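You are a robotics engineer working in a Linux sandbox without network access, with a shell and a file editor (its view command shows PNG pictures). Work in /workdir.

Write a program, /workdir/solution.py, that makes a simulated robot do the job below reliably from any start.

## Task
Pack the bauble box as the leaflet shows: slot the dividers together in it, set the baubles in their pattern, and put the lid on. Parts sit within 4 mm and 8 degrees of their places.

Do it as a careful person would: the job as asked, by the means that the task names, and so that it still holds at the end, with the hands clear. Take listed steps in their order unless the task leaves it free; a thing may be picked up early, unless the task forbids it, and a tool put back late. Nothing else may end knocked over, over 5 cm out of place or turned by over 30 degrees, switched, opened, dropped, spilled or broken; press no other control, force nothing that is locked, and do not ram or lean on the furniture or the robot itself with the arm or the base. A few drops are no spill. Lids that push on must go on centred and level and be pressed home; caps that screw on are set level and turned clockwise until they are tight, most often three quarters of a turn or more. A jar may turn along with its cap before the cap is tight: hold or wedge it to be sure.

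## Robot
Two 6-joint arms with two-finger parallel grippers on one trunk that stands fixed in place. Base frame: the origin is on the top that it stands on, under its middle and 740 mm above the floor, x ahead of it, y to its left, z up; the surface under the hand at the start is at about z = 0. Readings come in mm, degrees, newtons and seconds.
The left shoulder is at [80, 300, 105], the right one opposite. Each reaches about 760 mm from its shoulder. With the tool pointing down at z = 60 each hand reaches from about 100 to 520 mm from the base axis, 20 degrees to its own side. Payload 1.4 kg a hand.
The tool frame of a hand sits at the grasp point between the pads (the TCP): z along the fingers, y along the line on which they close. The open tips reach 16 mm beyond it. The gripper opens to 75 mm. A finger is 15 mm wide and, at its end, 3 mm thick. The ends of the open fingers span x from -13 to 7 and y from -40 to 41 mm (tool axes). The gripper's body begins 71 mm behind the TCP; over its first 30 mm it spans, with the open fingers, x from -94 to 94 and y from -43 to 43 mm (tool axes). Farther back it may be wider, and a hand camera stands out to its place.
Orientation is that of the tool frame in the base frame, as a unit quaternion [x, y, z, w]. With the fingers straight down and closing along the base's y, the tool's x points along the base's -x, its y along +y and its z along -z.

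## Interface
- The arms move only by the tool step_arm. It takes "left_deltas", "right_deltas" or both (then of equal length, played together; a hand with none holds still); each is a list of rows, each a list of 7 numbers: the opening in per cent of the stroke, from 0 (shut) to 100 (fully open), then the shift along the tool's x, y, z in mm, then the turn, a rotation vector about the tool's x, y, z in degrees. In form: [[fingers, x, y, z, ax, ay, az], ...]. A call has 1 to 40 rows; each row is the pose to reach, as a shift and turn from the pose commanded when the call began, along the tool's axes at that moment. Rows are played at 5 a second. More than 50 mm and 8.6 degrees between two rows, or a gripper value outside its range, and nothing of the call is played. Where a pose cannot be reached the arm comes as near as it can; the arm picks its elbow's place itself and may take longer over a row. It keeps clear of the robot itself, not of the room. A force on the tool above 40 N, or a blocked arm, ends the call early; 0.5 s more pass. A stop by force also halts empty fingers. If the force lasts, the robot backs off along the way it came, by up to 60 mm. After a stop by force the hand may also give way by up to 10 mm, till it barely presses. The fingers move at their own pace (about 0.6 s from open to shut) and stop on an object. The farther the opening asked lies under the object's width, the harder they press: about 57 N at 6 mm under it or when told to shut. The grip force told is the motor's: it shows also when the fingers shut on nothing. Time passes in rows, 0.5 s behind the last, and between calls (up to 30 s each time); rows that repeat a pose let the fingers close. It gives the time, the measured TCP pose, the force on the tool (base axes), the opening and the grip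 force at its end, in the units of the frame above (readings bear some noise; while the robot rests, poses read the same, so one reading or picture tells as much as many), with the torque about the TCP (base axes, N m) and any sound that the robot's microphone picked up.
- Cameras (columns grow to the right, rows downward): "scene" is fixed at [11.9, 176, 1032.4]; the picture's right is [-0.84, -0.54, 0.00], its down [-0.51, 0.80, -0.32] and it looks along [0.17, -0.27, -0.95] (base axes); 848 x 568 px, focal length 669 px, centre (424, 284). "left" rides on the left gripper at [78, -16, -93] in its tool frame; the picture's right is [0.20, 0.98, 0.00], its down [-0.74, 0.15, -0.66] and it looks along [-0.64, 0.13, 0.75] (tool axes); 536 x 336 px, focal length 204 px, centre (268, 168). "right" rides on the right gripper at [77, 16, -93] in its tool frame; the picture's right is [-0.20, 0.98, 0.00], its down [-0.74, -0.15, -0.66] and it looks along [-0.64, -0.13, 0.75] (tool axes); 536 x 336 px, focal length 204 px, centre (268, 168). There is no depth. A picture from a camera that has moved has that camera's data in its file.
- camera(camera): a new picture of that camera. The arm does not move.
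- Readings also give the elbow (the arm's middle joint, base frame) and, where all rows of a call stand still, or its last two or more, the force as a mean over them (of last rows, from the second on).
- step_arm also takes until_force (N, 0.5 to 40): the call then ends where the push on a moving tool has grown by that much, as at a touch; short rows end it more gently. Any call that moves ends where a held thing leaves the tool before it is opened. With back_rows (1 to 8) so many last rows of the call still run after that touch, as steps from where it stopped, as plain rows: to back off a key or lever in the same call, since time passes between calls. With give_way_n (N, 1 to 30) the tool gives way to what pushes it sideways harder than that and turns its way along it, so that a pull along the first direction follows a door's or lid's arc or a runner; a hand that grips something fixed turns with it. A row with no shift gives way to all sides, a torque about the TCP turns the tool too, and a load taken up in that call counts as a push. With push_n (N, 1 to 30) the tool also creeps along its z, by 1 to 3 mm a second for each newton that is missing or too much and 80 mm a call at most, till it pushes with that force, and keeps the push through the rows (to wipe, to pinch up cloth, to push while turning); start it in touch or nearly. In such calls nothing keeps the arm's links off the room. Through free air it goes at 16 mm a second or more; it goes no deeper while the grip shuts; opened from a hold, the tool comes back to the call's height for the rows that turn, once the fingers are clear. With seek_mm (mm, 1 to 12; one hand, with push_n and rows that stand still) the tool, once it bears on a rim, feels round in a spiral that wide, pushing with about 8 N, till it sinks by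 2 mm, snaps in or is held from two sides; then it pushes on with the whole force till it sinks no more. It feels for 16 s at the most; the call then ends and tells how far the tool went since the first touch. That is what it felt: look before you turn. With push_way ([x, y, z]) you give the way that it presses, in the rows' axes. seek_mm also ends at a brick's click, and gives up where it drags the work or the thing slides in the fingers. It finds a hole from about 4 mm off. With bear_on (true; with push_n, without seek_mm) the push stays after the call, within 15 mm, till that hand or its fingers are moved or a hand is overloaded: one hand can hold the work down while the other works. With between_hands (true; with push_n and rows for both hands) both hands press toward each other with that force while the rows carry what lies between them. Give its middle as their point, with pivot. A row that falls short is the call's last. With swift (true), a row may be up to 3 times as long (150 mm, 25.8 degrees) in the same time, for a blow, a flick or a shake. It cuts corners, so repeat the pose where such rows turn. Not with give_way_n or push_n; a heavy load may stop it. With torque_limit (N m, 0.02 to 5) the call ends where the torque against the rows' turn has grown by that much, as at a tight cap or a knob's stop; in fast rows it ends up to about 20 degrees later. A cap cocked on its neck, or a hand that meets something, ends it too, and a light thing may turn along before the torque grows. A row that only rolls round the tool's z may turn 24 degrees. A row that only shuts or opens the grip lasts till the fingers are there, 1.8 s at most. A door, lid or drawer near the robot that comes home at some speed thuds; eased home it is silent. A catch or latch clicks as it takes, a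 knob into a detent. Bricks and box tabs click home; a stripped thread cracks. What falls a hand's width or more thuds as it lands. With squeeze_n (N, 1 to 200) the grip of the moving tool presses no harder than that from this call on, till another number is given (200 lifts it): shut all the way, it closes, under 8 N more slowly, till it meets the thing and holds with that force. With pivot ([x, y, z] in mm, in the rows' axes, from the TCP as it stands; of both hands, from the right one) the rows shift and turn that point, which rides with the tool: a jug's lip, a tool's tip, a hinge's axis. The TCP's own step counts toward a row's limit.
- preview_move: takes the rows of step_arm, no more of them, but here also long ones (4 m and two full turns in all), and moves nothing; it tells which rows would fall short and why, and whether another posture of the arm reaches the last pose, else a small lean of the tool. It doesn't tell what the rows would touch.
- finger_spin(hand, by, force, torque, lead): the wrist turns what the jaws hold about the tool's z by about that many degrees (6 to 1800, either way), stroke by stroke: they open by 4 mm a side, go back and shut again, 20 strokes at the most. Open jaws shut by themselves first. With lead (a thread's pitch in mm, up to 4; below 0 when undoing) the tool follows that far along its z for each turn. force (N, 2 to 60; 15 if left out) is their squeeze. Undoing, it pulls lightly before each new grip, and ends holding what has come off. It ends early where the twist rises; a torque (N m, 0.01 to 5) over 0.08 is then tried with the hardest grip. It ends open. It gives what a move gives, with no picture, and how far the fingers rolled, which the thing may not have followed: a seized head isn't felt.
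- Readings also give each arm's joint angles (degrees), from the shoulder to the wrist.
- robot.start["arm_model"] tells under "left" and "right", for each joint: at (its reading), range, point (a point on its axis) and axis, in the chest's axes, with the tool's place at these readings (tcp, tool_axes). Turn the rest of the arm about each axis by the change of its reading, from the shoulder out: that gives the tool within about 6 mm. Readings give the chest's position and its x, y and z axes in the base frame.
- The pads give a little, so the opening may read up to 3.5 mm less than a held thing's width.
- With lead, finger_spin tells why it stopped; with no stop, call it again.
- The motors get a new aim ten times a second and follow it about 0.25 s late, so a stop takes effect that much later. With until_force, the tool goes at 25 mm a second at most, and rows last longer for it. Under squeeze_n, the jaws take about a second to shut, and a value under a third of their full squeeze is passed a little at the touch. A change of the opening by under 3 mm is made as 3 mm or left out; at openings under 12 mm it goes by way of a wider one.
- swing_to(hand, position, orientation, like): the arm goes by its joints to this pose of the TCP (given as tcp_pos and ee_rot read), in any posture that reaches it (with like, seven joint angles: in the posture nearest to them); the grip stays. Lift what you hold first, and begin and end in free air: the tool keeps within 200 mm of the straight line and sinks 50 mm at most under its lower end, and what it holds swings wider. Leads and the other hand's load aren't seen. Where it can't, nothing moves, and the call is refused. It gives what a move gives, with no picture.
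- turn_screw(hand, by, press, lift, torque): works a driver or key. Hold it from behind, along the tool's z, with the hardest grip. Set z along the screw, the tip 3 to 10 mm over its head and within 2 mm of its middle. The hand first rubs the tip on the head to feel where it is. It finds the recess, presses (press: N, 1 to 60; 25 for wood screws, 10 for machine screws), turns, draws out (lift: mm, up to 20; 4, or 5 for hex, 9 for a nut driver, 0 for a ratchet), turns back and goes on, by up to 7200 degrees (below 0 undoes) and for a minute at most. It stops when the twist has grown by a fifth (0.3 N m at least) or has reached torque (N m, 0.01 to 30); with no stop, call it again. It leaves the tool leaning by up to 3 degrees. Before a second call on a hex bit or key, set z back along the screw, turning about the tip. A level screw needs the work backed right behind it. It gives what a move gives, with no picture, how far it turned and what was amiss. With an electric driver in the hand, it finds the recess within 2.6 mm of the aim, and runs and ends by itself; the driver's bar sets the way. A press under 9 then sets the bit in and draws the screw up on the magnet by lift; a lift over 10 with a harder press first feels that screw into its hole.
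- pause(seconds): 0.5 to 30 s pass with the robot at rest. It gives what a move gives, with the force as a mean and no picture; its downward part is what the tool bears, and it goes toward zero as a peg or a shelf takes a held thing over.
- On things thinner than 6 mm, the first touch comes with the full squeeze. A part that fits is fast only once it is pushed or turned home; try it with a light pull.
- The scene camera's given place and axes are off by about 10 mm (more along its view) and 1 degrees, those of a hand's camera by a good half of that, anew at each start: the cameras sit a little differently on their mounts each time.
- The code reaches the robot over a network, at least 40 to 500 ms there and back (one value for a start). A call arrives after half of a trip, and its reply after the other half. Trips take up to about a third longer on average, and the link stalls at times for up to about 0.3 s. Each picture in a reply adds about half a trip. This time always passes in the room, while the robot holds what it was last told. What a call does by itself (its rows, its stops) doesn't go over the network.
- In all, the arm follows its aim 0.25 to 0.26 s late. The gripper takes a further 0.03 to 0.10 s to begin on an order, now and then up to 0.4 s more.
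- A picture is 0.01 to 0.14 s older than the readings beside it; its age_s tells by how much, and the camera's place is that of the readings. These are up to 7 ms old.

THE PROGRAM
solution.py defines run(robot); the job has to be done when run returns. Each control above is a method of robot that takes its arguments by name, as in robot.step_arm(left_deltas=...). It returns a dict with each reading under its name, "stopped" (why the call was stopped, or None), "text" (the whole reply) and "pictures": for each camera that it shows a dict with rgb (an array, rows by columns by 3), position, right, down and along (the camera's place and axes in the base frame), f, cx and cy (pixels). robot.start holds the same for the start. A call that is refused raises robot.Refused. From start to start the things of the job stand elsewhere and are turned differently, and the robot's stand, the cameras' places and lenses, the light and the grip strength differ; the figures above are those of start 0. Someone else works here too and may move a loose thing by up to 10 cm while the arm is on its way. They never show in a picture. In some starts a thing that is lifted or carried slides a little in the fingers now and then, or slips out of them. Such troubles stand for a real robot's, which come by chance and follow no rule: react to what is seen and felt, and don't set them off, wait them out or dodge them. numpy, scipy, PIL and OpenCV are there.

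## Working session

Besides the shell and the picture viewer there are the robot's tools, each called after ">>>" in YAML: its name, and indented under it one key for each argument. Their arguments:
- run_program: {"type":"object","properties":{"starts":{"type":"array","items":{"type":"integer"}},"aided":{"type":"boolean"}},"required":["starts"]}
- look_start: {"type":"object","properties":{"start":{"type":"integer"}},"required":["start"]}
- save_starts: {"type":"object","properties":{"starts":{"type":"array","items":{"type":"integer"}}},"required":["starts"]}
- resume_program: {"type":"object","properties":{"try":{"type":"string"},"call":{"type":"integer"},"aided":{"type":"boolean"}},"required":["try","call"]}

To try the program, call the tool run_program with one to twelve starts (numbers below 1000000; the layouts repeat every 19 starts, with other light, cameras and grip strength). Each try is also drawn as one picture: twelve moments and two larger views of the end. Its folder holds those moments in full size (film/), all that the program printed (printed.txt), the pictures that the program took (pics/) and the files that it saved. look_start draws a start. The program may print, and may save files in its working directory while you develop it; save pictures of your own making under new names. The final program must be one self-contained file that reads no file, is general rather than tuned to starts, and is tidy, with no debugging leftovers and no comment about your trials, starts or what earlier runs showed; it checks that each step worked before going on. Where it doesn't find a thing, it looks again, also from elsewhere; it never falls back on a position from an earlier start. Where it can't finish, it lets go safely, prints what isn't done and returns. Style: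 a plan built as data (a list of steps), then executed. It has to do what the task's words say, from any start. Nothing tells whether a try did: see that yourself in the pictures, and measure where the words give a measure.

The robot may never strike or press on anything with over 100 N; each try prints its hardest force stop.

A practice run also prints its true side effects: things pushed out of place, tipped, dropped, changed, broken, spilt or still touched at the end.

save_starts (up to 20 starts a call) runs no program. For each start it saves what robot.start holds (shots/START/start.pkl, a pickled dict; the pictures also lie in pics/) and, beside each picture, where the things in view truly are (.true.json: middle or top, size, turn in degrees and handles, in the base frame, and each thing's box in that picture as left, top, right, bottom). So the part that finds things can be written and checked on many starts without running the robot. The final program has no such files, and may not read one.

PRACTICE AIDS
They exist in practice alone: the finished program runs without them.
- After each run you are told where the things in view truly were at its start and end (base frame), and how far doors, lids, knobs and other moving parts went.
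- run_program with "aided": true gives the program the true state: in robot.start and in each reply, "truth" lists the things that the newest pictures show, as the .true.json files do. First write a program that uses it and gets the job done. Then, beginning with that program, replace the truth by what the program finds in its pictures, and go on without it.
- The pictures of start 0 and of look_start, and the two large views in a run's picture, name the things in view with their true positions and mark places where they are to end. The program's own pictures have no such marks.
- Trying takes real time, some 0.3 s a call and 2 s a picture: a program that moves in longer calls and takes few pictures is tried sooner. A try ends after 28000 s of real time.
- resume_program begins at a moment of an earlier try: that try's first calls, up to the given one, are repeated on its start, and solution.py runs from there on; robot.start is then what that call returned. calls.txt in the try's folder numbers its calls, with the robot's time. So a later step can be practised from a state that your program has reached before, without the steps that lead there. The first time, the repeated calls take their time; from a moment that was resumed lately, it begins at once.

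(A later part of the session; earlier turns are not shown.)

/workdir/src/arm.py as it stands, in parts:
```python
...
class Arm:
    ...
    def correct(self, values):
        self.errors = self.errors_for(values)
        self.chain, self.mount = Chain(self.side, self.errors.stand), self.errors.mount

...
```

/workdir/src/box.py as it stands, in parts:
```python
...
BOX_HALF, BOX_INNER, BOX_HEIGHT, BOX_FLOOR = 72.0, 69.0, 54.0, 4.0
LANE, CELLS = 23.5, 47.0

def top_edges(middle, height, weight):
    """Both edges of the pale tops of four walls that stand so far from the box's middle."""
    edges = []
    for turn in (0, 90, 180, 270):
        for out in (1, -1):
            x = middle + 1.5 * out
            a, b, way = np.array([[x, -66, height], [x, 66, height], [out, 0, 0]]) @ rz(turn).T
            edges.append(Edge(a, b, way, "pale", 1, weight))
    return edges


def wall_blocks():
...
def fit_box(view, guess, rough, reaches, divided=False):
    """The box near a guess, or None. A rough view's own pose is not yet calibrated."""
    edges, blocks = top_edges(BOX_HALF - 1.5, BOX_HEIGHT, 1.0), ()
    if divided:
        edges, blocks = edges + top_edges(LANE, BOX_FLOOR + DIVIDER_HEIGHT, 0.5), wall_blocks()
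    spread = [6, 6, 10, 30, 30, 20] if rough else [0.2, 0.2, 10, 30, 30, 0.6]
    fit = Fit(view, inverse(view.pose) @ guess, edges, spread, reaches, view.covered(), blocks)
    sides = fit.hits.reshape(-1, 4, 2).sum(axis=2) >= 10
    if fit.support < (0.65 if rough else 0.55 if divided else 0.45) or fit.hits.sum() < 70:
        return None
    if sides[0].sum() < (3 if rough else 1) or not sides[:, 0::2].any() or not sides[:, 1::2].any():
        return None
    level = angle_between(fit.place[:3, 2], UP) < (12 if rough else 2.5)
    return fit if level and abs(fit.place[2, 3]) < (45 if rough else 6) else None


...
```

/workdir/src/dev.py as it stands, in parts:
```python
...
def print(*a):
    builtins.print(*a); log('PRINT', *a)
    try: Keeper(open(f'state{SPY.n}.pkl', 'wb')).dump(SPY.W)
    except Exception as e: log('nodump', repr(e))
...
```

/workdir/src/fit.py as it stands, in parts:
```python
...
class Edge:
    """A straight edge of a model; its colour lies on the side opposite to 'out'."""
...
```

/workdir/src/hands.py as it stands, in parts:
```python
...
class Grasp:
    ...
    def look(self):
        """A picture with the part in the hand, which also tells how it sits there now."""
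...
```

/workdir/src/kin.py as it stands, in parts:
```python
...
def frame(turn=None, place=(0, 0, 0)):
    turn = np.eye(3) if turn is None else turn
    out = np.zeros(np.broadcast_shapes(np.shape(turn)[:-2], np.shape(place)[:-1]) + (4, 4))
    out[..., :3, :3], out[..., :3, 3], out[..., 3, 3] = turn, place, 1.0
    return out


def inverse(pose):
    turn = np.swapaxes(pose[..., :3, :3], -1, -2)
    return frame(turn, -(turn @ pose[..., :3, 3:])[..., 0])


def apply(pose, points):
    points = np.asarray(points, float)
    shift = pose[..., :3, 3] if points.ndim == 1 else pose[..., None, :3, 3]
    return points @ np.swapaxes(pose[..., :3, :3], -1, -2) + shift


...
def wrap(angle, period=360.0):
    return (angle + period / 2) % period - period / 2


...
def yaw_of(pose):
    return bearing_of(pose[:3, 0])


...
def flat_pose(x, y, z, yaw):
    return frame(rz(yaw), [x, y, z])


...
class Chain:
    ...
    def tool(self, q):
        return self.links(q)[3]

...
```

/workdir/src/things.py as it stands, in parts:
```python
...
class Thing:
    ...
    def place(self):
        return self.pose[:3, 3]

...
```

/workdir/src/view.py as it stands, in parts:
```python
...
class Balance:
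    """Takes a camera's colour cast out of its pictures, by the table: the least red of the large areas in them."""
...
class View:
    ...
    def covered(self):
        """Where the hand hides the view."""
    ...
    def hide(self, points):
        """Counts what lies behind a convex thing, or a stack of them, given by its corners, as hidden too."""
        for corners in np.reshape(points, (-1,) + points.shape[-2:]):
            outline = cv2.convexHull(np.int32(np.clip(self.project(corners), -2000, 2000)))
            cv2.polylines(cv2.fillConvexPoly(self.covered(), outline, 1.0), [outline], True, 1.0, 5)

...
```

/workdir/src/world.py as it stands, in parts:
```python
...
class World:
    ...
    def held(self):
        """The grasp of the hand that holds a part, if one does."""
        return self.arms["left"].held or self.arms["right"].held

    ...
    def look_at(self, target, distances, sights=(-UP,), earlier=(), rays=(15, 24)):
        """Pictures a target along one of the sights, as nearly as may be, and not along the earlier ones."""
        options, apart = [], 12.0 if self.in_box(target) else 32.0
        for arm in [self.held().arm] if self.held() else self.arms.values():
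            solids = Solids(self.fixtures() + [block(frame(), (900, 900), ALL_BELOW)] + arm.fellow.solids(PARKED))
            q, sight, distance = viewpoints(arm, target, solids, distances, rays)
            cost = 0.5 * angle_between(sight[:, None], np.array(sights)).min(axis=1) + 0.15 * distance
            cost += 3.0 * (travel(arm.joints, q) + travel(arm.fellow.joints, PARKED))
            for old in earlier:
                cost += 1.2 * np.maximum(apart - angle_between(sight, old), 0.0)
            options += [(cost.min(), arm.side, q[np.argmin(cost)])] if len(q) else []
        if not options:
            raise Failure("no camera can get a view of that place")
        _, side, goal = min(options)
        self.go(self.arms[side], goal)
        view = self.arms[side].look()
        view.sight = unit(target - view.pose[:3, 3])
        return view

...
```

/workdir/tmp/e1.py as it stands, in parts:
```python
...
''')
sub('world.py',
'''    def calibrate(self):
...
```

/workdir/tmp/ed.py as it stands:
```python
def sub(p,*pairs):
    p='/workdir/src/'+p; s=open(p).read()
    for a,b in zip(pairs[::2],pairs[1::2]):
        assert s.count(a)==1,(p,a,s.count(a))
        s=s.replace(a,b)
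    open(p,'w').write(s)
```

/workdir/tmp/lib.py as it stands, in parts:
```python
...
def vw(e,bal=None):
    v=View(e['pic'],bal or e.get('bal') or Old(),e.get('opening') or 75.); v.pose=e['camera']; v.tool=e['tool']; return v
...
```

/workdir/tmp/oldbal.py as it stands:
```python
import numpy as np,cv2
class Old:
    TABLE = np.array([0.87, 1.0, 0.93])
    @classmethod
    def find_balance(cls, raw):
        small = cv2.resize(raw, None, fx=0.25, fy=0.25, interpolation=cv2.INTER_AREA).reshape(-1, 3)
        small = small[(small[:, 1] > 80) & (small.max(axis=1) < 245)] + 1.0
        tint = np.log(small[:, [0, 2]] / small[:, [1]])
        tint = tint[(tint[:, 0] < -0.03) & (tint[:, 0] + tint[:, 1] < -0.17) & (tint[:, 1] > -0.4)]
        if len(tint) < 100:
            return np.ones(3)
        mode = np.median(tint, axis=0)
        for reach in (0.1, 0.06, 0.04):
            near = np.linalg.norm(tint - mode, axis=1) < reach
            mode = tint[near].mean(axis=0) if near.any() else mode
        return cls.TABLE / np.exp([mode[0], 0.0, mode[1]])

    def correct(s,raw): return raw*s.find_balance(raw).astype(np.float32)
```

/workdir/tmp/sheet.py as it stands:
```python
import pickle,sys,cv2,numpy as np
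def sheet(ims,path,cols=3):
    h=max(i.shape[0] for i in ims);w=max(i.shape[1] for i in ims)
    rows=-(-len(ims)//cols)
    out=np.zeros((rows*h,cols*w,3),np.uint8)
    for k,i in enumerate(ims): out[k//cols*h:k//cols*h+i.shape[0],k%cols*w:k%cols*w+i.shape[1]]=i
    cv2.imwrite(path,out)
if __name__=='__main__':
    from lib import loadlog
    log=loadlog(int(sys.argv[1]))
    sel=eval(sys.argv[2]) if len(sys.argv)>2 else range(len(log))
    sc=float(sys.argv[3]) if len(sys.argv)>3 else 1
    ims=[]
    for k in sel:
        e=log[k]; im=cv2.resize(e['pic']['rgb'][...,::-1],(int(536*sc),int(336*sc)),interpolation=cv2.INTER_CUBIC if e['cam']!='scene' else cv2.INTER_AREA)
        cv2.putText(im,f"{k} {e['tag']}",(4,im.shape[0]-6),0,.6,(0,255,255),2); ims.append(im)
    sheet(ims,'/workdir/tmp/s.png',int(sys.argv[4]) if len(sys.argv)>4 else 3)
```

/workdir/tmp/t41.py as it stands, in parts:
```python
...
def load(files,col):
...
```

View /workdir/tmp/s.png

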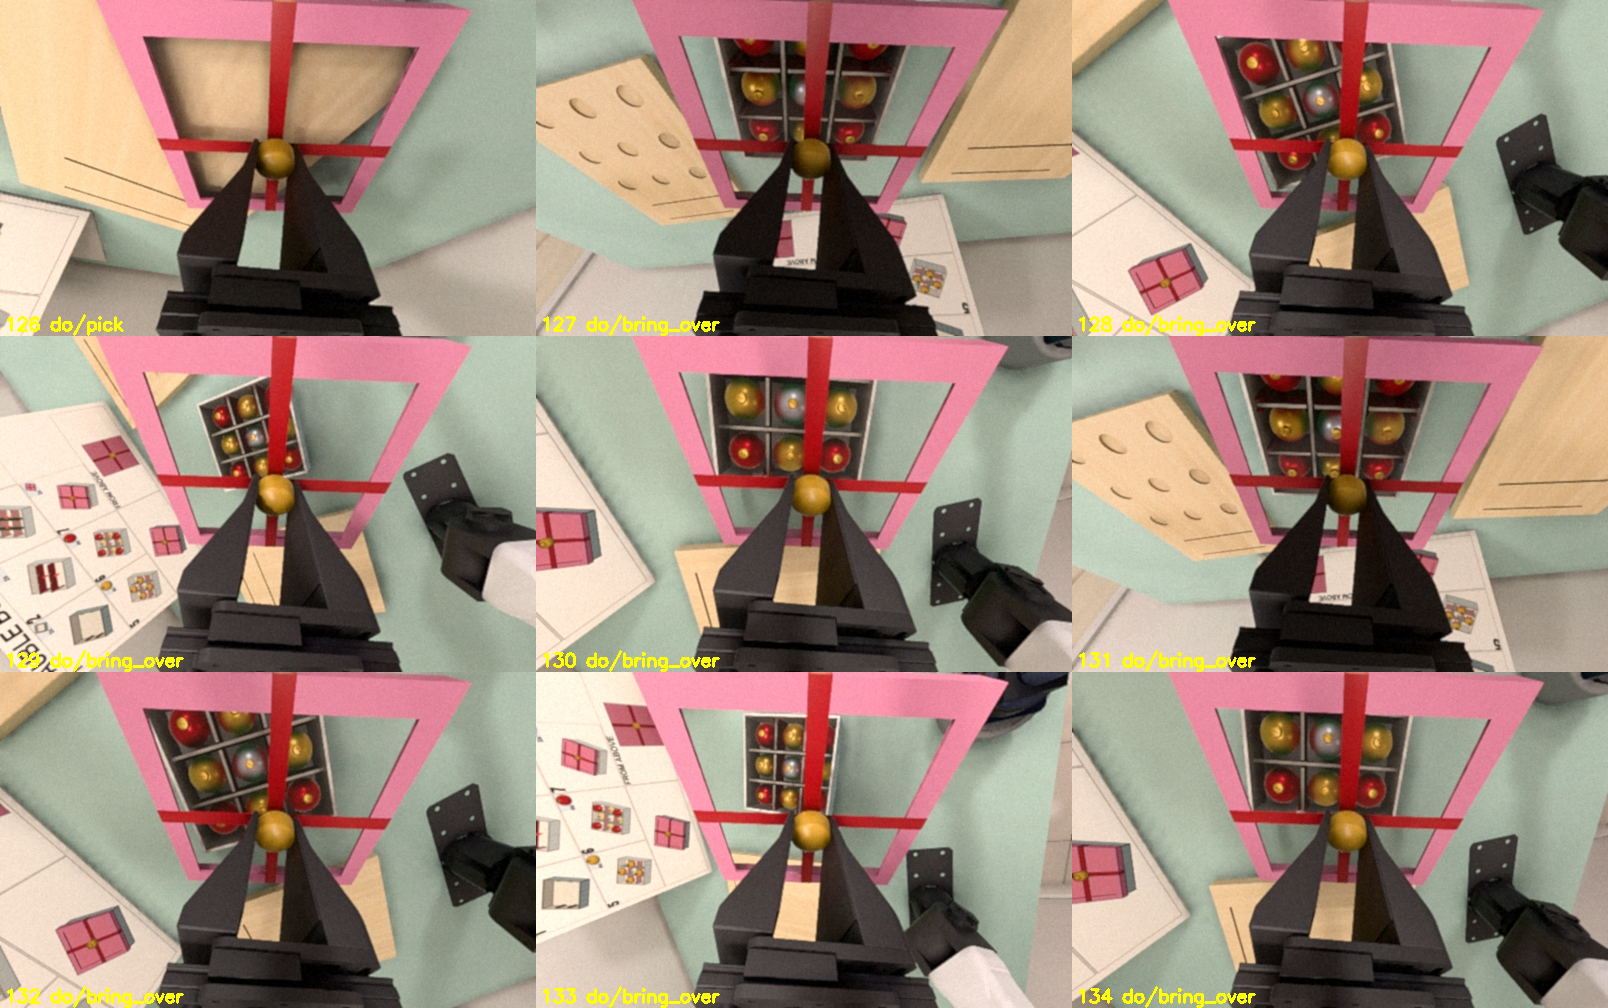

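```bash
cd /workdir && cat src/fit.py src/view.py
```

```text
# Fitting edge models to pictures.


class Edge:
    """A straight edge of a model; its colour lies on the side opposite to 'out'."""

    def __init__(self, a, b, out, colour, brighter, weight=1.0, spacing=3.0):
        self.a, self.b, self.out = np.array(a, float), np.array(b, float), np.array(out, float)
        self.colour, self.brighter, self.weight, self.spacing = colour, brighter, weight, spacing


def shadowed(points, eye, blocks):
    """Which points are hidden from the eye by blocks given as (low corner, high corner)."""
    if not len(blocks):
        return np.zeros(len(points), bool)
    blocks = np.asarray(blocks, float)
    way = (points - eye)[:, None, :]
    way = np.where(np.abs(way) < 1e-6, 1e-6, way)
    first, second = (blocks[:, 0] + 0.15 - eye) / way, (blocks[:, 1] - 0.15 - eye) / way
    enter, leave = np.minimum(first, second).max(axis=2), np.maximum(first, second).min(axis=2)
    return ((enter < leave) & (enter < 1.0) & (leave > 0.0)).any(axis=1)


def edge_samples(view, pose, edge, blocks=(), covered=None):
    """Model points along an edge that are in sight, with their pixels and outward normals."""
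    ends = apply(pose, [edge.a, edge.b])
    if ends[:, 2].max() < 25.0:
        return None
    length = np.linalg.norm(np.diff(view.pixels(np.c_[ends[:, :2], np.maximum(ends[:, 2], 25.0)]), axis=0))
    count = int(np.clip(length / edge.spacing, 2, 60))
    points = edge.a + np.outer((np.arange(count) + 0.5) / count, edge.b - edge.a)
    seen = apply(pose, points)
    pixels = view.pixels(seen)
    keep = (seen[:, 2] > 25.0) & view.inside(pixels) & ~shadowed(points, inverse(pose)[:3, 3], blocks)
    if covered is not None:
        keep &= sample(covered, pixels) < 0.3
    if keep.sum() < 2 or length < 3.0:
        return None
    points, pixels = points[keep], pixels[keep]
    along = unit(pixels[-1] - pixels[0])
    normal = np.array([-along[1], along[0]])
    outward = view.pixels(apply(pose, points[len(points) // 2] + 0.1 * edge.out)) - pixels[len(points) // 2]
    return points, pixels, normal * (1.0 if normal @ outward > 0 else -1.0)


def edge_response(view, edge, pixels, normal, reach):
    """Strength of the wanted edge at each offset along the normal."""
    offsets = np.arange(-reach - 1.5, reach + 1.51, 0.5)
    spots = pixels[:, None, :] + offsets[None, :, None] * normal
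    along = np.array([normal[1], -normal[0]])
    image = view.rosy if edge.colour == "pink" else view.grey
    grey = sum(sample(image, spots + k * along) for k in (-1.0, 0.0, 1.0)) / 3.0
    step = (grey[:, 1:-5] + grey[:, 2:-4] - grey[:, 4:-2] - grey[:, 5:-1]) / (2.0 * view.level)
    step = step * edge.brighter if edge.brighter else np.abs(step)
    shade = sample(view.shade(edge.colour), spots)
    gate = np.maximum(shade[:, :-6], shade[:, 1:-5])
    gate = cv2.dilate(gate, np.ones((1, 3), np.uint8))
    gate = gate * view.inside(spots[:, 3:-3], 1.0)
    return offsets[3:-3], step, gate


def match_edges(view, pose, edges, reach, blocks=(), covered=None, whole=False):
    """Finds the edges in the picture: rows of model point, normal, target offset, weight and edge number."""
    rows, looked = [], np.zeros(len(edges))
    for number, edge in enumerate(edges):
        found = edge_samples(view, pose, edge, blocks, covered)
        if found is None:
            continue
        points, pixels, normal = found
        looked[number] = len(points)
        offsets, step, gate = edge_response(view, edge, pixels, normal, reach)
        score = np.maximum(step, 0.0) * gate
        index = np.arange(len(points))
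        if whole and len(points) >= 6:
            ends = np.arange(0, len(offsets), 2)
            share = np.linalg.norm(pixels - pixels[0], axis=1) / np.linalg.norm(pixels[-1] - pixels[0])
            path = np.rint(ends[:, None, None] * (1 - share) + ends[None, :, None] * share).astype(int)
            total = np.minimum(cv2.dilate(score, np.ones((1, 3), np.uint8)), 0.2)[index, path].sum(axis=2)
            total *= 1.0 - 0.15 * (offsets[ends, None] ** 2 + offsets[None, ends] ** 2) / reach ** 2
            line = path[np.unravel_index(np.argmax(total), total.shape)]
            score = score * (np.abs(np.arange(len(offsets)) - line[:, None]) <= 3)
        best = np.argmax(np.sqrt(score) * (1.0 - 0.5 * (offsets / reach) ** 2), axis=1)
        best = np.clip(best, 1, len(offsets) - 2)
        for _ in range(2):
            best = np.clip(best + np.argmax(step[index[:, None], best[:, None] + [-1, 0, 1]], axis=1) - 1,
                           1, len(offsets) - 2)
        before, peak, after = (step[index, best + k] for k in (-1, 0, 1))
        good = (score[index, best] > 0.03) & (peak >= before) & (peak >= after)
        shift = offsets[best] + 0.25 * (after - before) / np.maximum(2 * peak - before - after, 1e-6)
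        weight = edge.weight * np.minimum(score[index, best] / 0.1, 1.0)
        rows.append(np.c_[points, np.tile(normal, (len(points), 1)), pixels @ normal + shift, weight,
                          np.full(len(points), number)][good])
    return (np.vstack(rows) if rows else np.zeros((0, 8))), looked


def misses(view, pose, rows):
    return np.sum(view.pixels(apply(pose, rows[:, :3])) * rows[:, 3:5], axis=1) - rows[:, 5]


def solve_pose(view, pose, rows, prior, spread, scale):
    """Robust least squares for the model's pose in the camera; also gives its covariance."""
    stiff = np.diag(1.0 / np.asarray(spread, float) ** 2)
    total = stiff
    for tolerance in (4 * scale, 2 * scale, scale, scale, scale):
        miss = misses(view, pose, rows)
        seen = apply(pose, rows[:, :3])
        slope = np.c_[rows[:, 3:5], -np.sum(rows[:, 3:5] * seen[:, :2], axis=1) / seen[:, 2]]
        slope = (slope * view.f / seen[:, 2:]) @ pose[:3, :3]
        jacobian = np.c_[np.radians(np.cross(rows[:, :3], slope)), slope]
        weight = 2.0 * rows[:, 6] / (1.0 + (miss / tolerance) ** 2) ** 2
        total = jacobian.T @ (jacobian * weight[:, None]) + stiff
        pose = pose @ twist(-np.linalg.solve(total, jacobian.T @ (weight * miss) + stiff @ offset_from(prior, pose)))
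    return pose, np.linalg.inv(total)


class Fit:
    """A model's pose in a camera, and how well the picture bears it out."""

    def __init__(self, view, pose, edges, spread, reaches, covered=None, blocks=(), prior=None):
        prior = pose if prior is None else prior
        for reach in reaches:
            wanted = edges(pose) if callable(edges) else edges
            rows, looked = match_edges(view, pose, wanted, reach, blocks, covered, whole=reach > 3)
            pose, self.covariance = solve_pose(view, pose, rows, prior, spread, 0.5 + 0.12 * reach)
        self.pose, self.looked, good = pose, looked, np.abs(misses(view, pose, rows)) < 0.9
        self.hits = np.bincount(rows[good, 7].astype(int), minlength=len(looked))
        self.support = self.hits.sum() / max(looked.sum(), 1.0)
        self.place = view.pose @ pose


# Pictures and their colours.

CELL = 3.0
MAP = np.stack(np.meshgrid(np.arange(-30.0, 650.0, CELL), np.arange(-650.0, 750.0, CELL), indexing="ij"), axis=2)


def ramp(value, low, high):
    return np.clip((value - low) / (high - low), 0.0, 1.0)


def picture_pose(picture):
    axes = np.column_stack([picture["right"], picture["down"], picture["along"]])
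    return frame(Rotation.from_matrix(axes).as_matrix(), picture["position"])


class Balance:
    """Takes a camera's colour cast out of its pictures, by the table: the least red of the large areas in them."""

    TABLE = np.array([0.87, 1.0, 0.93])

    def __init__(self):
        self.tints = np.log(self.TABLE[None, ::2])

    def correct(self, raw):
        small = cv2.resize(raw, None, fx=0.25, fy=0.25, interpolation=cv2.INTER_AREA).reshape(-1, 3)
        small = small[(small[:, 1] > 80) & (small.max(axis=1) < 245)] + 1.0
        latest = np.log(small[:, ::2] / small[:, 1:2])
        self.tints = np.r_[self.tints, latest[::5]]
        mode = np.median(self.tints[self.tints[:, 0] <= np.percentile(self.tints[:, 0], 20)], axis=0)
        for tints, reach in itertools.product((self.tints, latest), (0.06, 0.04)):
            near = np.linalg.norm(tints - mode, axis=1) < reach
            mode = tints[near].mean(axis=0) if near.sum() > 100 else mode
        rgb = raw * np.float32(self.TABLE / np.exp([mode[0], 0.0, mode[1]]))
        return np.where(raw > 252, rgb.max(axis=2, keepdims=True), rgb)


class View:
    """One picture, with its camera."""

    def __init__(self, picture, balance, opening):
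        self.rgb = balance.correct(np.asarray(picture["rgb"], np.float32))
        self.pose, self.opening = picture_pose(picture), opening
        self.f = float(picture["f"])
        self.centre = np.array([picture["cx"] - 0.5, picture["cy"] - 0.5])
        self.height, self.width = self.rgb.shape[:2]
        self.soft = cv2.GaussianBlur(self.rgb, (0, 0), 0.7)
        r, g, b = np.moveaxis(self.soft + 6.0, 2, 0)
        self.warm, self.blue, self.top = np.log(r / g), np.log(b / g), self.soft.max(axis=2)
        self.table = (np.hypot(self.warm + 0.135, self.blue + 0.07) < 0.075) & (self.top > 45)
        self.level = float(np.percentile(g[self.table], 70)) if self.table.sum() > 500 else 180.0
        self.grey, self.rosy = self.rgb @ np.float32([0.4, 0.5, 0.1]), self.rgb @ np.float32([0.5, -1.0, 0.5])
        self.maps = {}

    def shade(self, name):
        """How much each pixel looks like the named colour, from 0 to 1."""
        if name not in self.maps:
            warm, blue, light = self.warm, self.blue, self.top / self.level
            self.maps[name] = {
                "red": lambda: ramp(warm, 0.55, 0.95) * ramp(blue, -0.9, -0.6),
                "green": lambda: ramp(-warm, 0.25, 0.45) * ramp(-blue, 0.15, 0.35),
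                "gold": lambda: ramp(-blue, 0.6, 0.9) * ramp(-warm, -0.9, -0.65) * ramp(warm, -0.25, -0.1),
                "silver": lambda: ramp(light, 0.36, 0.48) * ramp(blue, -0.085, -0.045) * ramp(warm, -0.115, -0.075)
                * ramp(-warm, -0.14, -0.08) * ramp(-blue, -0.16, -0.1),
                "wood": lambda: ramp(warm, 0.0, 0.05) * ramp(-warm, -0.35, -0.25) * ramp(-blue, 0.14, 0.2)
                * ramp(blue, -0.65, -0.5),
                "pink": lambda: ramp(warm, 0.2, 0.32) * ramp(-warm, -1.0, -0.8) * ramp(blue, 0.02, 0.1),
                "pale": lambda: ramp(light, 0.55, 0.8) * ramp(blue, -0.26, -0.18) * ramp(warm, -0.11, -0.04)
                * ramp(-warm, -0.3, -0.2),
                "plain": lambda: ramp(light, 0.25, 0.4) * ramp(blue, -0.24, -0.17) * ramp(warm, -0.09, -0.03)
                * ramp(-warm, -0.3, -0.2),
                "black": lambda: ramp(-light, -0.5, -0.38) * ramp(-np.hypot(warm, blue), -0.55, -0.4),
            }[name]().astype(np.float32)
        return self.maps[name]

    def pixels(self, points):
        """Pixels of points given in the camera's frame."""
        points = np.asarray(points, float)
        return self.centre + self.f * points[..., :2] / np.maximum(points[..., 2:], 0.01)

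    def rays(self, pixels):
        flat = (np.asarray(pixels, float) - self.centre) / self.f
        rays = np.concatenate([flat, np.ones_like(flat[..., :1])], axis=-1)
        return rays / np.linalg.norm(rays, axis=-1, keepdims=True)

    def inside(self, pixels, border=2.0):
        return ((pixels[..., 0] > border) & (pixels[..., 0] < self.width - 1 - border)
                & (pixels[..., 1] > border) & (pixels[..., 1] < self.height - 1 - border))

    def project(self, points):
        """Pixels of points given in the base frame."""
        return self.pixels(apply(inverse(self.pose), points))

    def covered(self):
        """Where the hand hides the view."""
        if "covered" not in self.maps:
            rows, columns = np.indices(self.top.shape) - self.centre[::-1, None, None]
            hand = (rows > -62) & (np.abs(columns) < 62 + 1.2 * self.opening + 0.85 * rows)
            _, labels = cv2.connectedComponents(np.uint8(hand & (self.shade("black") > 0.5)))
            rooted = np.isin(labels, labels[-3:, 150:-150]) & (labels > 0)
            self.maps["covered"] = cv2.dilate(rooted.astype(np.float32), np.ones((5, 5), np.uint8))
        return self.maps["covered"]

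    def hide(self, points):
        """Counts what lies behind a convex thing, or a stack of them, given by its corners, as hidden too."""
        for corners in np.reshape(points, (-1,) + points.shape[-2:]):
            outline = cv2.convexHull(np.int32(np.clip(self.project(corners), -2000, 2000)))
            cv2.polylines(cv2.fillConvexPoly(self.covered(), outline, 1.0), [outline], True, 1.0, 5)

    def clear(self, pixels):
        return self.inside(pixels) & (sample(self.covered(), pixels) < 0.5)

    def from_above(self, image, z):
        """An image laid out on the level plane at height z, on the cells of MAP, and where it is in sight."""
        seen = apply(inverse(self.pose), np.concatenate([MAP, np.full(MAP.shape[:2] + (1,), z)], axis=2))
        pixels = self.pixels(seen)
        steep = self.pose[2, 3] - z > 0.42 * np.linalg.norm(seen, axis=2)
        sight = (seen[..., 2] > 20) & steep & self.clear(pixels)
        return sample(image, pixels) * sight, sight.astype(np.float32)

    def on_plane(self, pixels, z):
        rays = self.rays(pixels) @ self.pose[:3, :3].T
        return self.pose[:3, 3] + rays * (z - self.pose[2, 3]) / np.minimum(rays[..., 2:], -0.02)


def sample(image, pixels):
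    """Bilinear samples of an image at an array of pixels."""
    flat = np.asarray(pixels, np.float32).reshape(-1, 2)
    padded = np.zeros((-(-max(len(flat), 1) // 512) * 512, 2), np.float32)
    padded[:len(flat)] = flat
    out = cv2.remap(image, padded.reshape(-1, 512, 2), None, cv2.INTER_LINEAR, borderMode=cv2.BORDER_REPLICATE)
    return out.reshape((-1,) + image.shape[2:])[:len(flat)].reshape(np.shape(pixels)[:-1] + image.shape[2:])
```

```bash
cd /workdir/tmp && cat > t125.py <<'EOF'
from lib import *
import multiprocessing as mp
def collect(d):
    f=open(d+'/log.pkl','rb'); out=[]; B={c:Balance() for c in ('left','right','scene')}; k=0
    try:
        while True:
            e=pickle.load(f); e['k']=k; k+=1
            lid=e['held'] and 'lid' in e['held'][0] and 'bring_over' in e['tag']
            if lid or k%6==0:
                B[e['cam']].correct(np.asarray(e['pic']['rgb'],np.float32))
            if lid:
                e['bal']=pickle.loads(pickle.dumps(B[e['cam']].tints)); e['run']=d.split('/')[-1]; out.append(e)
    except EOFError: pass
    return out[:14]
ds=[d for d in sorted(glob.glob('/workdir/runs/0[23][0-9]_start*')) if d.split('/')[-1][:3] in ('022','027','029','035') and os.path.exists(d+'/log.pkl')]
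S=sum([collect(d) for d in ds],[])
pickle.dump(S,open('lidset.pkl','wb')); print(len(S))
EOF
python3 t125.py; cat > t126.py <<'EOF'
from lib import *
S=pickle.load(open('lidset.pkl','rb'))
def mk(e):
    b=Balance(); b.tints=e['bal']; v=vw(e,b); v.hide(apply(v.tool@e['held'][1],Lid.CORNERS)); return v
if __name__=='__main__':
  for e in S:
    v=mk(e); B=[t for t in e['truth'] if t['name']=='bauble box']
    if not B: print(e['run'],e['k'],'no truth'); continue
    B=B[0]; yaw=yaw_of(e['box']); T=flat_pose(*B['centre'][:2],0,yaw+wrap(B['yaw']-yaw,90))
    edges=top_edges(BOX_HALF-1.5,BOX_HEIGHT,1.0)+top_edges(LANE,BOX_FLOOR+DIVIDER_HEIGHT,0.5)
    out=[]
    for col in ('pale','plain'):
        for x in edges: x.colour=col
        fit=Fit(v,inverse(v.pose)@e['box'],edges,[0.2,0.2,10,30,30,0.6],(10,5,3,2),v.covered(),wall_blocks())
        out.append(f"{col} sup {fit.support:.2f} hits {fit.hits.sum():3d} rim {(fit.hits.reshape(-1,4,2).sum(axis=2)>=10)[0].sum()} err {np.round(fit.place[:3,3]-T[:3,3],1)}".ljust(58))
    print(e['run'].ljust(14),str(e['k']).ljust(3),*out)
EOF
python3 t126.py
```

```text
64
022_start19    93  pale sup 0.75 hits 280 rim 2 err [0.1 0.9 0. ]             plain sup 0.92 hits 344 rim 2 err [ 0.  1. -0.]           
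022_start25    112 pale sup 0.88 hits 381 rim 3 err [-0.3 -0.6 -0.3]          plain sup 0.97 hits 422 rim 3 err [-0.3 -0.6 -0.3]        
022_start27    91  pale sup 0.90 hits 406 rim 3 err [ 0.6 -0.3 -0.4]          plain sup 0.94 hits 424 rim 3 err [ 0.5 -0.3 -0.4]        
022_start29    119 pale sup 0.79 hits 211 rim 3 err [ 0.   0.4 -0.4]          plain sup 0.88 hits 235 rim 3 err [ 0.   0.4 -0.4]        
022_start31    156 pale sup 0.56 hits 205 rim 2 err [ 1.3 -0.2 -0.8]          plain sup 0.74 hits 270 rim 2 err [ 1.4 -0.2 -0.8]        
022_start32    92  pale sup 0.86 hits 266 rim 1 err [ 0.4  0.2 -1.6]          plain sup 0.96 hits 294 rim 1 err [ 0.4  0.1 -1.7]        
022_start34    113 pale sup 0.86 hits 242 rim 2 err [ 2.8  1.7 -1.6]          plain sup 0.95 hits 268 rim 2 err [ 2.8  1.6 -1.6]        
022_start35    90  pale sup 0.82 hits 266 rim 2 err [ 1.3  0.1 -0.8]          plain sup 0.92 hits 299 rim 2 err [ 1.3  0.2 -0.9]        
022_start37    106 pale sup 0.79 hits 232 rim 2 err [-0.1 -0.4 -0.9]          plain sup 0.94 hits 274 rim 2 err [-0.1 -0.3 -0.9]        
027_start38    102 pale sup 0.61 hits 209 rim 2 err [-0.   0.6 -0.5]          plain sup 0.82 hits 282 rim 3 err [ 0.   0.5 -0.6]        
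027_start39    97  pale sup 0.79 hits 309 rim 3 err [ 0.2 -0.4 -0.4]          plain sup 0.92 hits 360 rim 3 err [ 0.2 -0.5 -0.5]        
027_start40    106 pale sup 0.73 hits 305 rim 2 err [ 0.2  0.9 -0.8]          plain sup 0.79 hits 332 rim 2 err [ 0.1  0.9 -0.8]        
027_start41    108 pale sup 0.65 hits 234 rim 2 err [ 3.4 -1.7 -0.2]          plain sup 0.93 hits 336 rim 2 err [ 3.4 -1.6 -0.3]        
027_start42    106 pale sup 0.80 hits 295 rim 2 err [ 0.2  0.3 -1.3]          plain sup 0.93 hits 344 rim 2 err [ 0.3  0.4 -1.4]        
027_start43    109 pale sup 0.82 hits 402 rim 3 err [3.9 1.5 1. ]             plain sup 0.92 hits 444 rim 2 err [3.8 1.5 1. ]           
027_start44    102 pale sup 0.69 hits 307 rim 3 err [ 0.1 -1.1 -0.7]          plain sup 0.80 hits 356 rim 3 err [-0.  -1.1 -0.8]        
027_start45    200 pale sup 0.70 hits 300 rim 3 err [1.2 1.3 0. ]             plain sup 0.75 hits 321 rim 3 err [1.2 1.3 0. ]           
027_start46    117 pale sup 0.84 hits 336 rim 3 err [ 0.5  0.2 -0.5]          plain sup 0.90 hits 364 rim 3 err [ 0.5  0.2 -0.5]        
027_start47    107 pale sup 0.88 hits 282 rim 3 err [ 0.2  0.8 -0.7]          plain sup 0.96 hits 307 rim 3 err [ 0.2  0.8 -0.7]        
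027_start48    111 pale sup 0.90 hits 283 rim 3 err [-0.9  0.8 -0.5]          plain sup 0.94 hits 295 rim 3 err [-0.9  0.8 -0.5]        
027_start49    126 pale sup 0.52 hits 198 rim 2 err [ 1.5  2.7 -0.3]          plain sup 0.91 hits 340 rim 2 err [ 1.4  2.8 -0.5]        
027_start49    127 pale sup 0.89 hits 268 rim 3 err [-1.1  2.9 -0.6]          plain sup 0.98 hits 293 rim 3 err [-1.2  2.9 -0.6]        
027_start49    128 pale sup 0.54 hits 201 rim 2 err [1.9 2.1 0.3]             plain sup 0.92 hits 344 rim 2 err [1.8 2.2 0.2]           
027_start49    129 pale sup 0.90 hits 269 rim 3 err [-1.3  2.9 -0.4]          plain sup 0.96 hits 287 rim 3 err [-1.3  2.9 -0.4]        
027_start49    130 pale sup 0.53 hits 200 rim 2 err [1.9 2.2 0.2]             plain sup 0.90 hits 338 rim 2 err [1.8 2.3 0.1]           
027_start49    131 pale sup 0.88 hits 260 rim 3 err [-1.   2.8 -0.6]          plain sup 0.96 hits 281 rim 3 err [-1.   2.7 -0.6]        
027_start49    132 pale sup 0.49 hits 191 rim 2 err [2.  2.  0.4]             plain sup 0.91 hits 350 rim 2 err [1.8 2.  0.3]           
027_start49    133 pale sup 0.89 hits 266 rim 3 err [-1.2  2.8 -0.4]          plain sup 0.95 hits 282 rim 3 err [-1.2  2.8 -0.4]        
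027_start49    134 pale sup 0.56 hits 245 rim 3 err [1.5 2.2 0.2]             plain sup 0.90 hits 391 rim 3 err [1.4 2.2 0.1]           
029_start50    109 pale sup 0.59 hits 165 rim 2 err [ 2.  -1.1 -1.3]          plain sup 0.89 hits 250 rim 2 err [ 2.  -1.  -1.4]        
029_start51    128 pale sup 0.58 hits 195 rim 2 err [-1.  -0.6 -0.7]          plain sup 0.77 hits 263 rim 2 err [-0.8 -0.4 -0.9]        
029_start52    90  pale sup 0.72 hits 295 rim 3 err [ 1.   0.  -0.3]          plain sup 0.83 hits 340 rim 3 err [ 1.  -0.  -0.4]        
029_start53    134 pale sup 0.81 hits 253 rim 3 err [ 1.3  1.5 -0.9]          plain sup 0.91 hits 286 rim 3 err [ 1.3  1.5 -0.9]        
029_start54    95  pale sup 0.68 hits 252 rim 3 err [ 1.1 -0.8  0. ]          plain sup 0.79 hits 290 rim 2 err [ 1.1 -0.8 -0. ]        
029_start55    134 pale sup 0.85 hits 338 rim 2 err [ 0.3  0.2 -0.8]          plain sup 0.96 hits 380 rim 2 err [ 0.3  0.2 -0.8]        
029_start56    110 pale sup 0.78 hits 233 rim 2 err [ 1.4 -0.3 -0.7]          plain sup 0.91 hits 270 rim 2 err [ 1.4 -0.2 -0.8]        
029_start61    101 pale sup 0.72 hits 240 rim 2 err [-0.3  0.6 -0.4]          plain sup 0.79 hits 263 rim 2 err [-0.2  0.6 -0.5]        
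029_start63    103 pale sup 0.66 hits 207 rim 2 err [ 0.  -0.6 -0.4]          plain sup 0.76 hits 242 rim 2 err [-0.1 -0.6 -0.5]        
029_start64    103 pale sup 0.82 hits 339 rim 3 err [-1.5  1.4 -0.4]          plain sup 0.94 hits 385 rim 3 err [-1.5  1.4 -0.4]        
029_start73    92  pale sup 0.90 hits 249 rim 3 err [ 1.2 -0.8 -0.4]          plain sup 0.95 hits 262 rim 3 err [ 1.2 -0.8 -0.4]        
035_start1011  104 pale sup 0.80 hits 273 rim 2 err [-0.1  1.6 -0.5]          plain sup 0.94 hits 324 rim 2 err [-0.   1.6 -0.6]        
035_start1018  125 pale sup 0.68 hits 319 rim 3 err [ 0.6  0.2 -0.5]          plain sup 0.81 hits 380 rim 3 err [ 0.6  0.2 -0.5]        
035_start1022  160 pale sup 0.69 hits 240 rim 3 err [ 0.1  1.8 -0.4]          plain sup 0.80 hits 276 rim 3 err [-0.1  1.8 -0.4]        
035_start1026  95  pale sup 0.56 hits 197 rim 2 err [ 0.8  0.6 -1.4]          plain sup 0.84 hits 295 rim 2 err [ 0.8  0.5 -1.5]        
035_start1028  108 pale sup 0.68 hits 284 rim 2 err [ 1.5  0.2 -0.5]          plain sup 0.78 hits 324 rim 2 err [ 1.4  0.2 -0.5]        
035_start1031  111 pale sup 0.63 hits 208 rim 2 err [ 1.2  0.7 -0.2]          plain sup 0.80 hits 268 rim 2 err [ 1.1  0.7 -0.3]        
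035_start1047  107 pale sup 0.89 hits 399 rim 2 err [ 1.   0.4 -0.6]          plain sup 0.94 hits 419 rim 2 err [ 1.   0.4 -0.6]        
035_start1051  111 pale sup 0.65 hits 247 rim 2 err [ 0.8 -0.7 -0.6]          plain sup 0.88 hits 333 rim 2 err [ 0.8 -0.6 -0.7]        
035_start1082  116 pale sup 0.77 hits 251 rim 3 err [ 1.  -1.  -0.4]          plain sup 0.90 hits 290 rim 3 err [ 0.9 -0.9 -0.5]        
035_start1096  104 pale sup 0.83 hits 267 rim 2 err [ 0.3  1.1 -0.1]          plain sup 0.94 hits 301 rim 2 err [ 0.3  1.  -0.2]        
035_start68    127 pale sup 0.44 hits 159 rim 2 err [ 1.6  0.1 -0.2]          plain sup 0.85 hits 308 rim 2 err [ 1.5  0.1 -0.3]        
035_start68    128 pale sup 0.83 hits 215 rim 1 err [-2.1  0.5 -1.4]          plain sup 0.96 hits 248 rim 1 err [-2.2  0.4 -1.5]        
035_start68    129 pale sup 0.89 hits 222 rim 3 err [-1.  -0.6  0. ]          plain sup 0.94 hits 235 rim 3 err [-1.  -0.7 -0. ]        
035_start68    130 pale sup 0.89 hits 180 rim 2 err [-1.1 -0.9 -0.9]          plain sup 0.98 hits 196 rim 2 err [-1.1 -0.9 -0.9]        
035_start68    131 pale sup 0.48 hits 160 rim 2 err [ 1.6  0.4 -0.3]          plain sup 0.88 hits 299 rim 2 err [ 1.4  0.5 -0.4]        
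035_start68    132 pale sup 0.85 hits 235 rim 1 err [-1.5  0.4 -1.4]          plain sup 0.98 hits 272 rim 1 err [-1.5  0.3 -1.5]        
035_start68    133 pale sup 0.88 hits 209 rim 3 err [-0.6  0.2 -0.1]          plain sup 0.94 hits 223 rim 3 err [-0.6  0.2 -0.1]        
035_start68    134 pale sup 0.87 hits 181 rim 2 err [-1.4 -1.  -0.7]          plain sup 0.99 hits 203 rim 2 err [-1.4 -1.  -0.8]        
035_start68    135 pale sup 0.88 hits 224 rim 3 err [-1.4 -0.7  0.1]          plain sup 0.93 hits 238 rim 3 err [-1.4 -0.8  0. ]        
035_start68    136 pale sup 0.83 hits 237 rim 2 err [-0.1  0.9 -0.7]          plain sup 0.96 hits 273 rim 2 err [ 0.  1. -1.]           
035_start68    137 pale sup 0.43 hits 160 rim 2 err [ 2.  -0.   0.1]          plain sup 0.83 hits 313 rim 2 err [1.8 0.  0.1]           
035_start68    138 pale sup 0.88 hits 223 rim 1 err [-2.1  0.7 -1.4]          plain sup 0.98 hits 249 rim 1 err [-2.1  0.6 -1.5]        
035_start68    139 pale sup 0.89 hits 224 rim 3 err [-0.9 -0.5  0. ]          plain sup 0.93 hits 234 rim 3 err [-0.9 -0.6  0. ]        
035_start68    140 pale sup 0.81 hits 166 rim 2 err [-1.2 -0.8 -0.9]          plain sup 0.93 hits 191 rim 2 err [-1.2 -0.8 -1. ]        
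```

```bash
cd /workdir/tmp && cat > t127.py <<'EOF'
from lib import *
import multiprocessing as mp
def work(d):
    f=open(d+'/log.pkl','rb'); out=[]; B={c:Balance() for c in ('left','right','scene')}; k=-1; rng=np.random.default_rng(1)
    try:
        while True:
            e=pickle.load(f); k+=1
            e['bal']=B[e['cam']]
            bau=(e['held'] and 'divider' not in e['held'][0] and 'bring_over' in e['tag']) or ('sits' in e['tag'] and k>45 and k%2)
            T=[t for t in e['truth'] or [] if t['name']=='bauble box']
            if k%5==0 and not bau: B[e['cam']].correct(np.asarray(e['pic']['rgb'],np.float32))
            if not bau or not T: continue
            T=T[0]
            if sum('divider' in t['name'] and np.linalg.norm(np.array(t['centre'][:2])-T['centre'][:2])<30 for t in e['truth'])<4: continue
            if any('lid' in t['name'] and np.linalg.norm(np.array(t['centre'][:2])-T['centre'][:2])<30 and t['centre'][2]<70 for t in e['truth']): continue
            v=vw(e)
            if e['held']: v.hide(apply(v.tool@e['held'][1],(Lid if 'lid' in e['held'][0] else Bauble).CORNERS))
            yaw=yaw_of(e['box']); T=flat_pose(*T['centre'][:2],0,yaw+wrap(T['yaw']-yaw,90))
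            if np.linalg.norm(T[:2,3]-e['box'][:2,3])>8: continue
            edges=top_edges(BOX_HALF-1.5,BOX_HEIGHT,1.0)+top_edges(LANE,BOX_FLOOR+DIVIDER_HEIGHT,0.5)
            row=[]
            sh=frame(None,rz(90*rng.integers(4))@[47,0,0]); sh2=frame(None,rz(rng.uniform(0,360))@[rng.uniform(12,100),0,0])
            for col in ('pale','plain'):
                for x in edges: x.colour=col
                for g in (e['box'],e['box']@sh,e['box']@sh2):
                    fit=Fit(v,inverse(v.pose)@g,edges,[0.2,0.2,10,30,30,0.6],(10,5,3,2),v.covered(),wall_blocks())
                    row+=[fit.support*(fit.hits.sum()>=70)*(abs(fit.place[2,3])<6),np.linalg.norm(fit.place[:2,3]-T[:2,3])]
            for g in (e['box'],e['box']@sh,e['box']@sh2):
                fit=fit_box(v,g,False,(10,5,3,2)); row+=[0,0] if fit is None else [fit.support,np.linalg.norm(fit.place[:2,3]-T[:2,3])]
            out.append(row+[1 if e['held'] else 0])
    except EOFError: pass
    return out
if __name__=='__main__':
    ds=[d for d in sorted(glob.glob('/workdir/runs/0[23][0-9]_start*')) if d.split('/')[-1][:3] in ('029','035') and os.path.exists(d+'/log.pkl')]
    with mp.Pool(4) as p: R=np.array(sum(p.map(work,ds),[]))
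    np.save('r127.npy',R); print(len(R))
    for name,o in (('pale',0),('plain',6),('undivided',12)):
        print(name,'true sup',np.percentile(R[:,o],[0,1,5,25,50]),'err',np.percentile(R[:,o+1],[50,90,99,100]))
        for j,n in ((2,'47'),(4,'random')):
            s=R[:,o+j]*(R[:,o+j+1]>6); print('   false',n,np.percentile(s,[50,75,90,99,100]))
EOF
nproc; time python3 t127.py
```

```text
2
456
pale true sup [0.4  0.42 0.67 0.76 0.82] err [1.12 1.92 2.53 3.19]
   false 47 [0.49 0.6  0.75 0.94 1.  ]
   false random [0.21 0.36 0.44 0.63 0.79]
plain true sup [0.61 0.67 0.72 0.79 0.85] err [1.11 1.92 2.54 3.19]
   false 47 [0.53 0.64 0.8  0.97 1.  ]
   false random [0.22 0.39 0.48 0.65 0.81]
undivided true sup [0.   0.   0.   0.97 1.  ] err [1.05 1.82 2.61 6.21]
   false 47 [0.59 0.72 0.88 0.97 1.  ]
   false random [0.   0.   0.   0.73 0.9 ]
real	2m7.207s
user	3m48.672s
sys	0m1.412s
```

```bash
cd /workdir/tmp && python3 - <<'EOF'
from ed import sub
sub('box.py','def top_edges(middle, height, weight):','def top_edges(middle, height, colour, weight):',
'''edges.append(Edge(a, b, way, "pale", 1, weight))''','''edges.append(Edge(a, b, way, colour, 1, weight))''',
'''    edges, blocks = top_edges(BOX_HALF - 1.5, BOX_HEIGHT, 1.0), ()
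    if divided:
        edges, blocks = edges + top_edges(LANE, BOX_FLOOR + DIVIDER_HEIGHT, 0.5), wall_blocks()
''','''    edges, blocks = top_edges(BOX_HALF - 1.5, BOX_HEIGHT, "plain" if divided else "pale", 1.0), ()
    if divided:
        edges, blocks = edges + top_edges(LANE, BOX_FLOOR + DIVIDER_HEIGHT, "plain", 0.5), wall_blocks()
''','0.55 if divided else 0.45','0.6 if divided else 0.45')
sub('world.py','''        view = self.arms[side].look()
        view.sight''','''        view = (self.held() or self.arms[side]).look()
        view.sight''')
EOF
grep -n "top_edges" ../src/*.py; cd /workdir; grep -E "relay|PRINT|dimple|pick|inspect" runs/035_start1022/dev.txt | cut -c1-190 | sed -n '1,200p' | grep -n -B8 -A12 "no hand can" | head -80
```

```text
../src/box.py:9:def top_edges(middle, height, colour, weight):
../src/box.py:57:    edges, blocks = top_edges(BOX_HALF - 1.5, BOX_HEIGHT, "plain" if divided else "pale", 1.0), ()
../src/box.py:59:        edges, blocks = edges + top_edges(LANE, BOX_FLOOR + DIVIDER_HEIGHT, "plain", 0.5), wall_blocks()
29- 577.3 #361 p88   relay True
30- 580.2 #363 p89   inspect the red bauble True [243.  -47.6  29.5] | est-true [-1.4  0.3 -1.7] tilt 22/21
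31- 596.8 #374 p91   pick None right the red bauble cost 5 rel 10 open 36.7 [ 56.5   7.1 103.4  60.8  86.6 -13. ]
32- 605.2 #380 p92   relay True
33- 606.7 #382 p93   inspect the red bauble True [242.6 -47.1  29.4] | est-true [-1.1 -0.3 -0.9] tilt 26/25
34- 620.5 #391 p95   pick None right the red bauble cost 4 rel 10 open 36.7 [ 56.1   2.8 108.3  54.9  88.   -3.4]
35- 630.6 #399 p96   relay True
36- 632.1 #401 p97   inspect the red bauble True [243.  -47.2  29.4] | est-true [-0.6  0.7 -0.8] tilt 25/24
37: 632.1 #401 p97 PRINT red bauble in the third corner: no hand can take the red bauble to its place
38- 647.9 #408 p100   inspect the red bauble True [ 399.2 -271.6   17.3] | est-true [-0.1 -0.2 -1.1] tilt 118/119
39- 653.1 #410 p101     dimple [ 306.1 -108.6   30. ] [ 304.1 -111.6   30. ]
40- 670.5 #423 p103   pick None right the red bauble cost 47 rel 78 open 36.3 [-20.4  25.1  98.9  73.8  53.5  64.4]
41- 684.0 #431 p104   relay True
42- 688.5 #433 p105   inspect the red bauble True [ 305.9 -111.9   29.8] | est-true [ 0.9 -0.7 -0.7] tilt 33/31
43- 693.1 #435 p106     dimple [309.5 -44.6  30. ] [307.5 -48.6  30. ]
44- 705.2 #443 p108   pick None right the red bauble cost 7 rel 22 open 36.3 [41.5 25.2 84.4 81.5 90.6 -8.5]
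45- 713.8 #449 p109   relay True
46- 717.0 #451 p110   inspect the red bauble True [305.7 -49.8  29.3] | est-true [-0.3 -0.8 -0.7] tilt 0/0
47- 736.1 #462 p112   pick None left the red bauble cost 1 rel 15 open 7.8 [55.6 29.4 67.8 68.5 90.8  5.7]
48- 753.7 #477 p115   inspect the red bauble True [244.1 -47.6  29.4] | est-true [ 0.5  0.2 -0.9] tilt 25/25
49- 772.1 #486 p117   pick None right the red bauble cost 4 rel 10 open 36.7 [ 56.3   2.6 108.7  54.7  88.   -3.5]
--
53- 804.7 #511 p122   relay True
54- 806.2 #513 p123   inspect the red bauble True [242.5 -47.1  29.3] | est-true [-1.3 -0.3 -1. ] tilt 28/28
55- 821.2 #524 p125   pick None right the red bauble cost 6 rel 7 open 36.7 [ 56.2  -1.7 113.5  48.7  87.4  -3.2]
56- 829.1 #530 p126   relay True
57- 830.6 #532 p127   inspect the red bauble True [243.1 -47.4  29.4] | est-true [-1.2 -0.8 -1. ] tilt 28/28
58- 851.5 #543 p129   pick None left the red bauble cost 8 rel 27 open 35.9 [ 66.7  35.9  64.5  79.9  89.2 -33.1]
59- 861.3 #550 p130   relay True
60- 864.6 #552 p131   inspect the red bauble True [245.7 -46.7  29.7] | est-true [ 0.7  1.1 -0.5] tilt 24/23
61: 864.6 #552 p131 PRINT red bauble in the fourth corner: no hand can take the red bauble to its place
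62- 873.8 #555 p132   inspect the red bauble True [244.3 -47.5  29.6] | est-true [-0.7  0.3 -0.7] tilt 24/23
63- 896.5 #567 p134   pick None left the red bauble cost 4 rel 23 open 35.9 [ 65.5  37.9  61.4  81.7  89.2 -24.4]
64- 905.4 #573 p135   relay True
65- 908.7 #575 p136   inspect the red bauble True [246.7 -47.   29.7] | est-true [ 0.8  0.9 -1.5] tilt 21/20
66- 925.1 #584 p138   pick None left the red bauble cost 5 rel 21 open 36.7 [ 64.6  38.7  59.2  82.4  89.1 -15.5]
67- 934.0 #591 p139   relay True
68- 937.3 #593 p140   inspect the red bauble True [244.6 -46.6  29.7] | est-true [ 0.4  1.3 -0.6] tilt 22/23
69- 952.7 #601 p142   pick None left the red bauble cost 6 rel 24 open 35.9 [ 66.6  36.2  63.7  80.6  89.  -33.4]
70- 961.0 #607 p143   relay True
71- 964.3 #609 p144   inspect the red bauble True [246.6 -46.6  29.6] | est-true [ 0.6  0.4 -1.5] tilt 20/18
72- 977.6 #618 p146   pick None left the red bauble cost 3 rel 26 open 7.8 [ 65.2  33.4  61.3  80.1  90.1 -15.3]
73-1013.2 #649 p158   inspect the pink lid True [264.5 342.5  17.7] | est-true [-0.6 -1.4  1.7] tilt 0/0 dyaw 0.2
```

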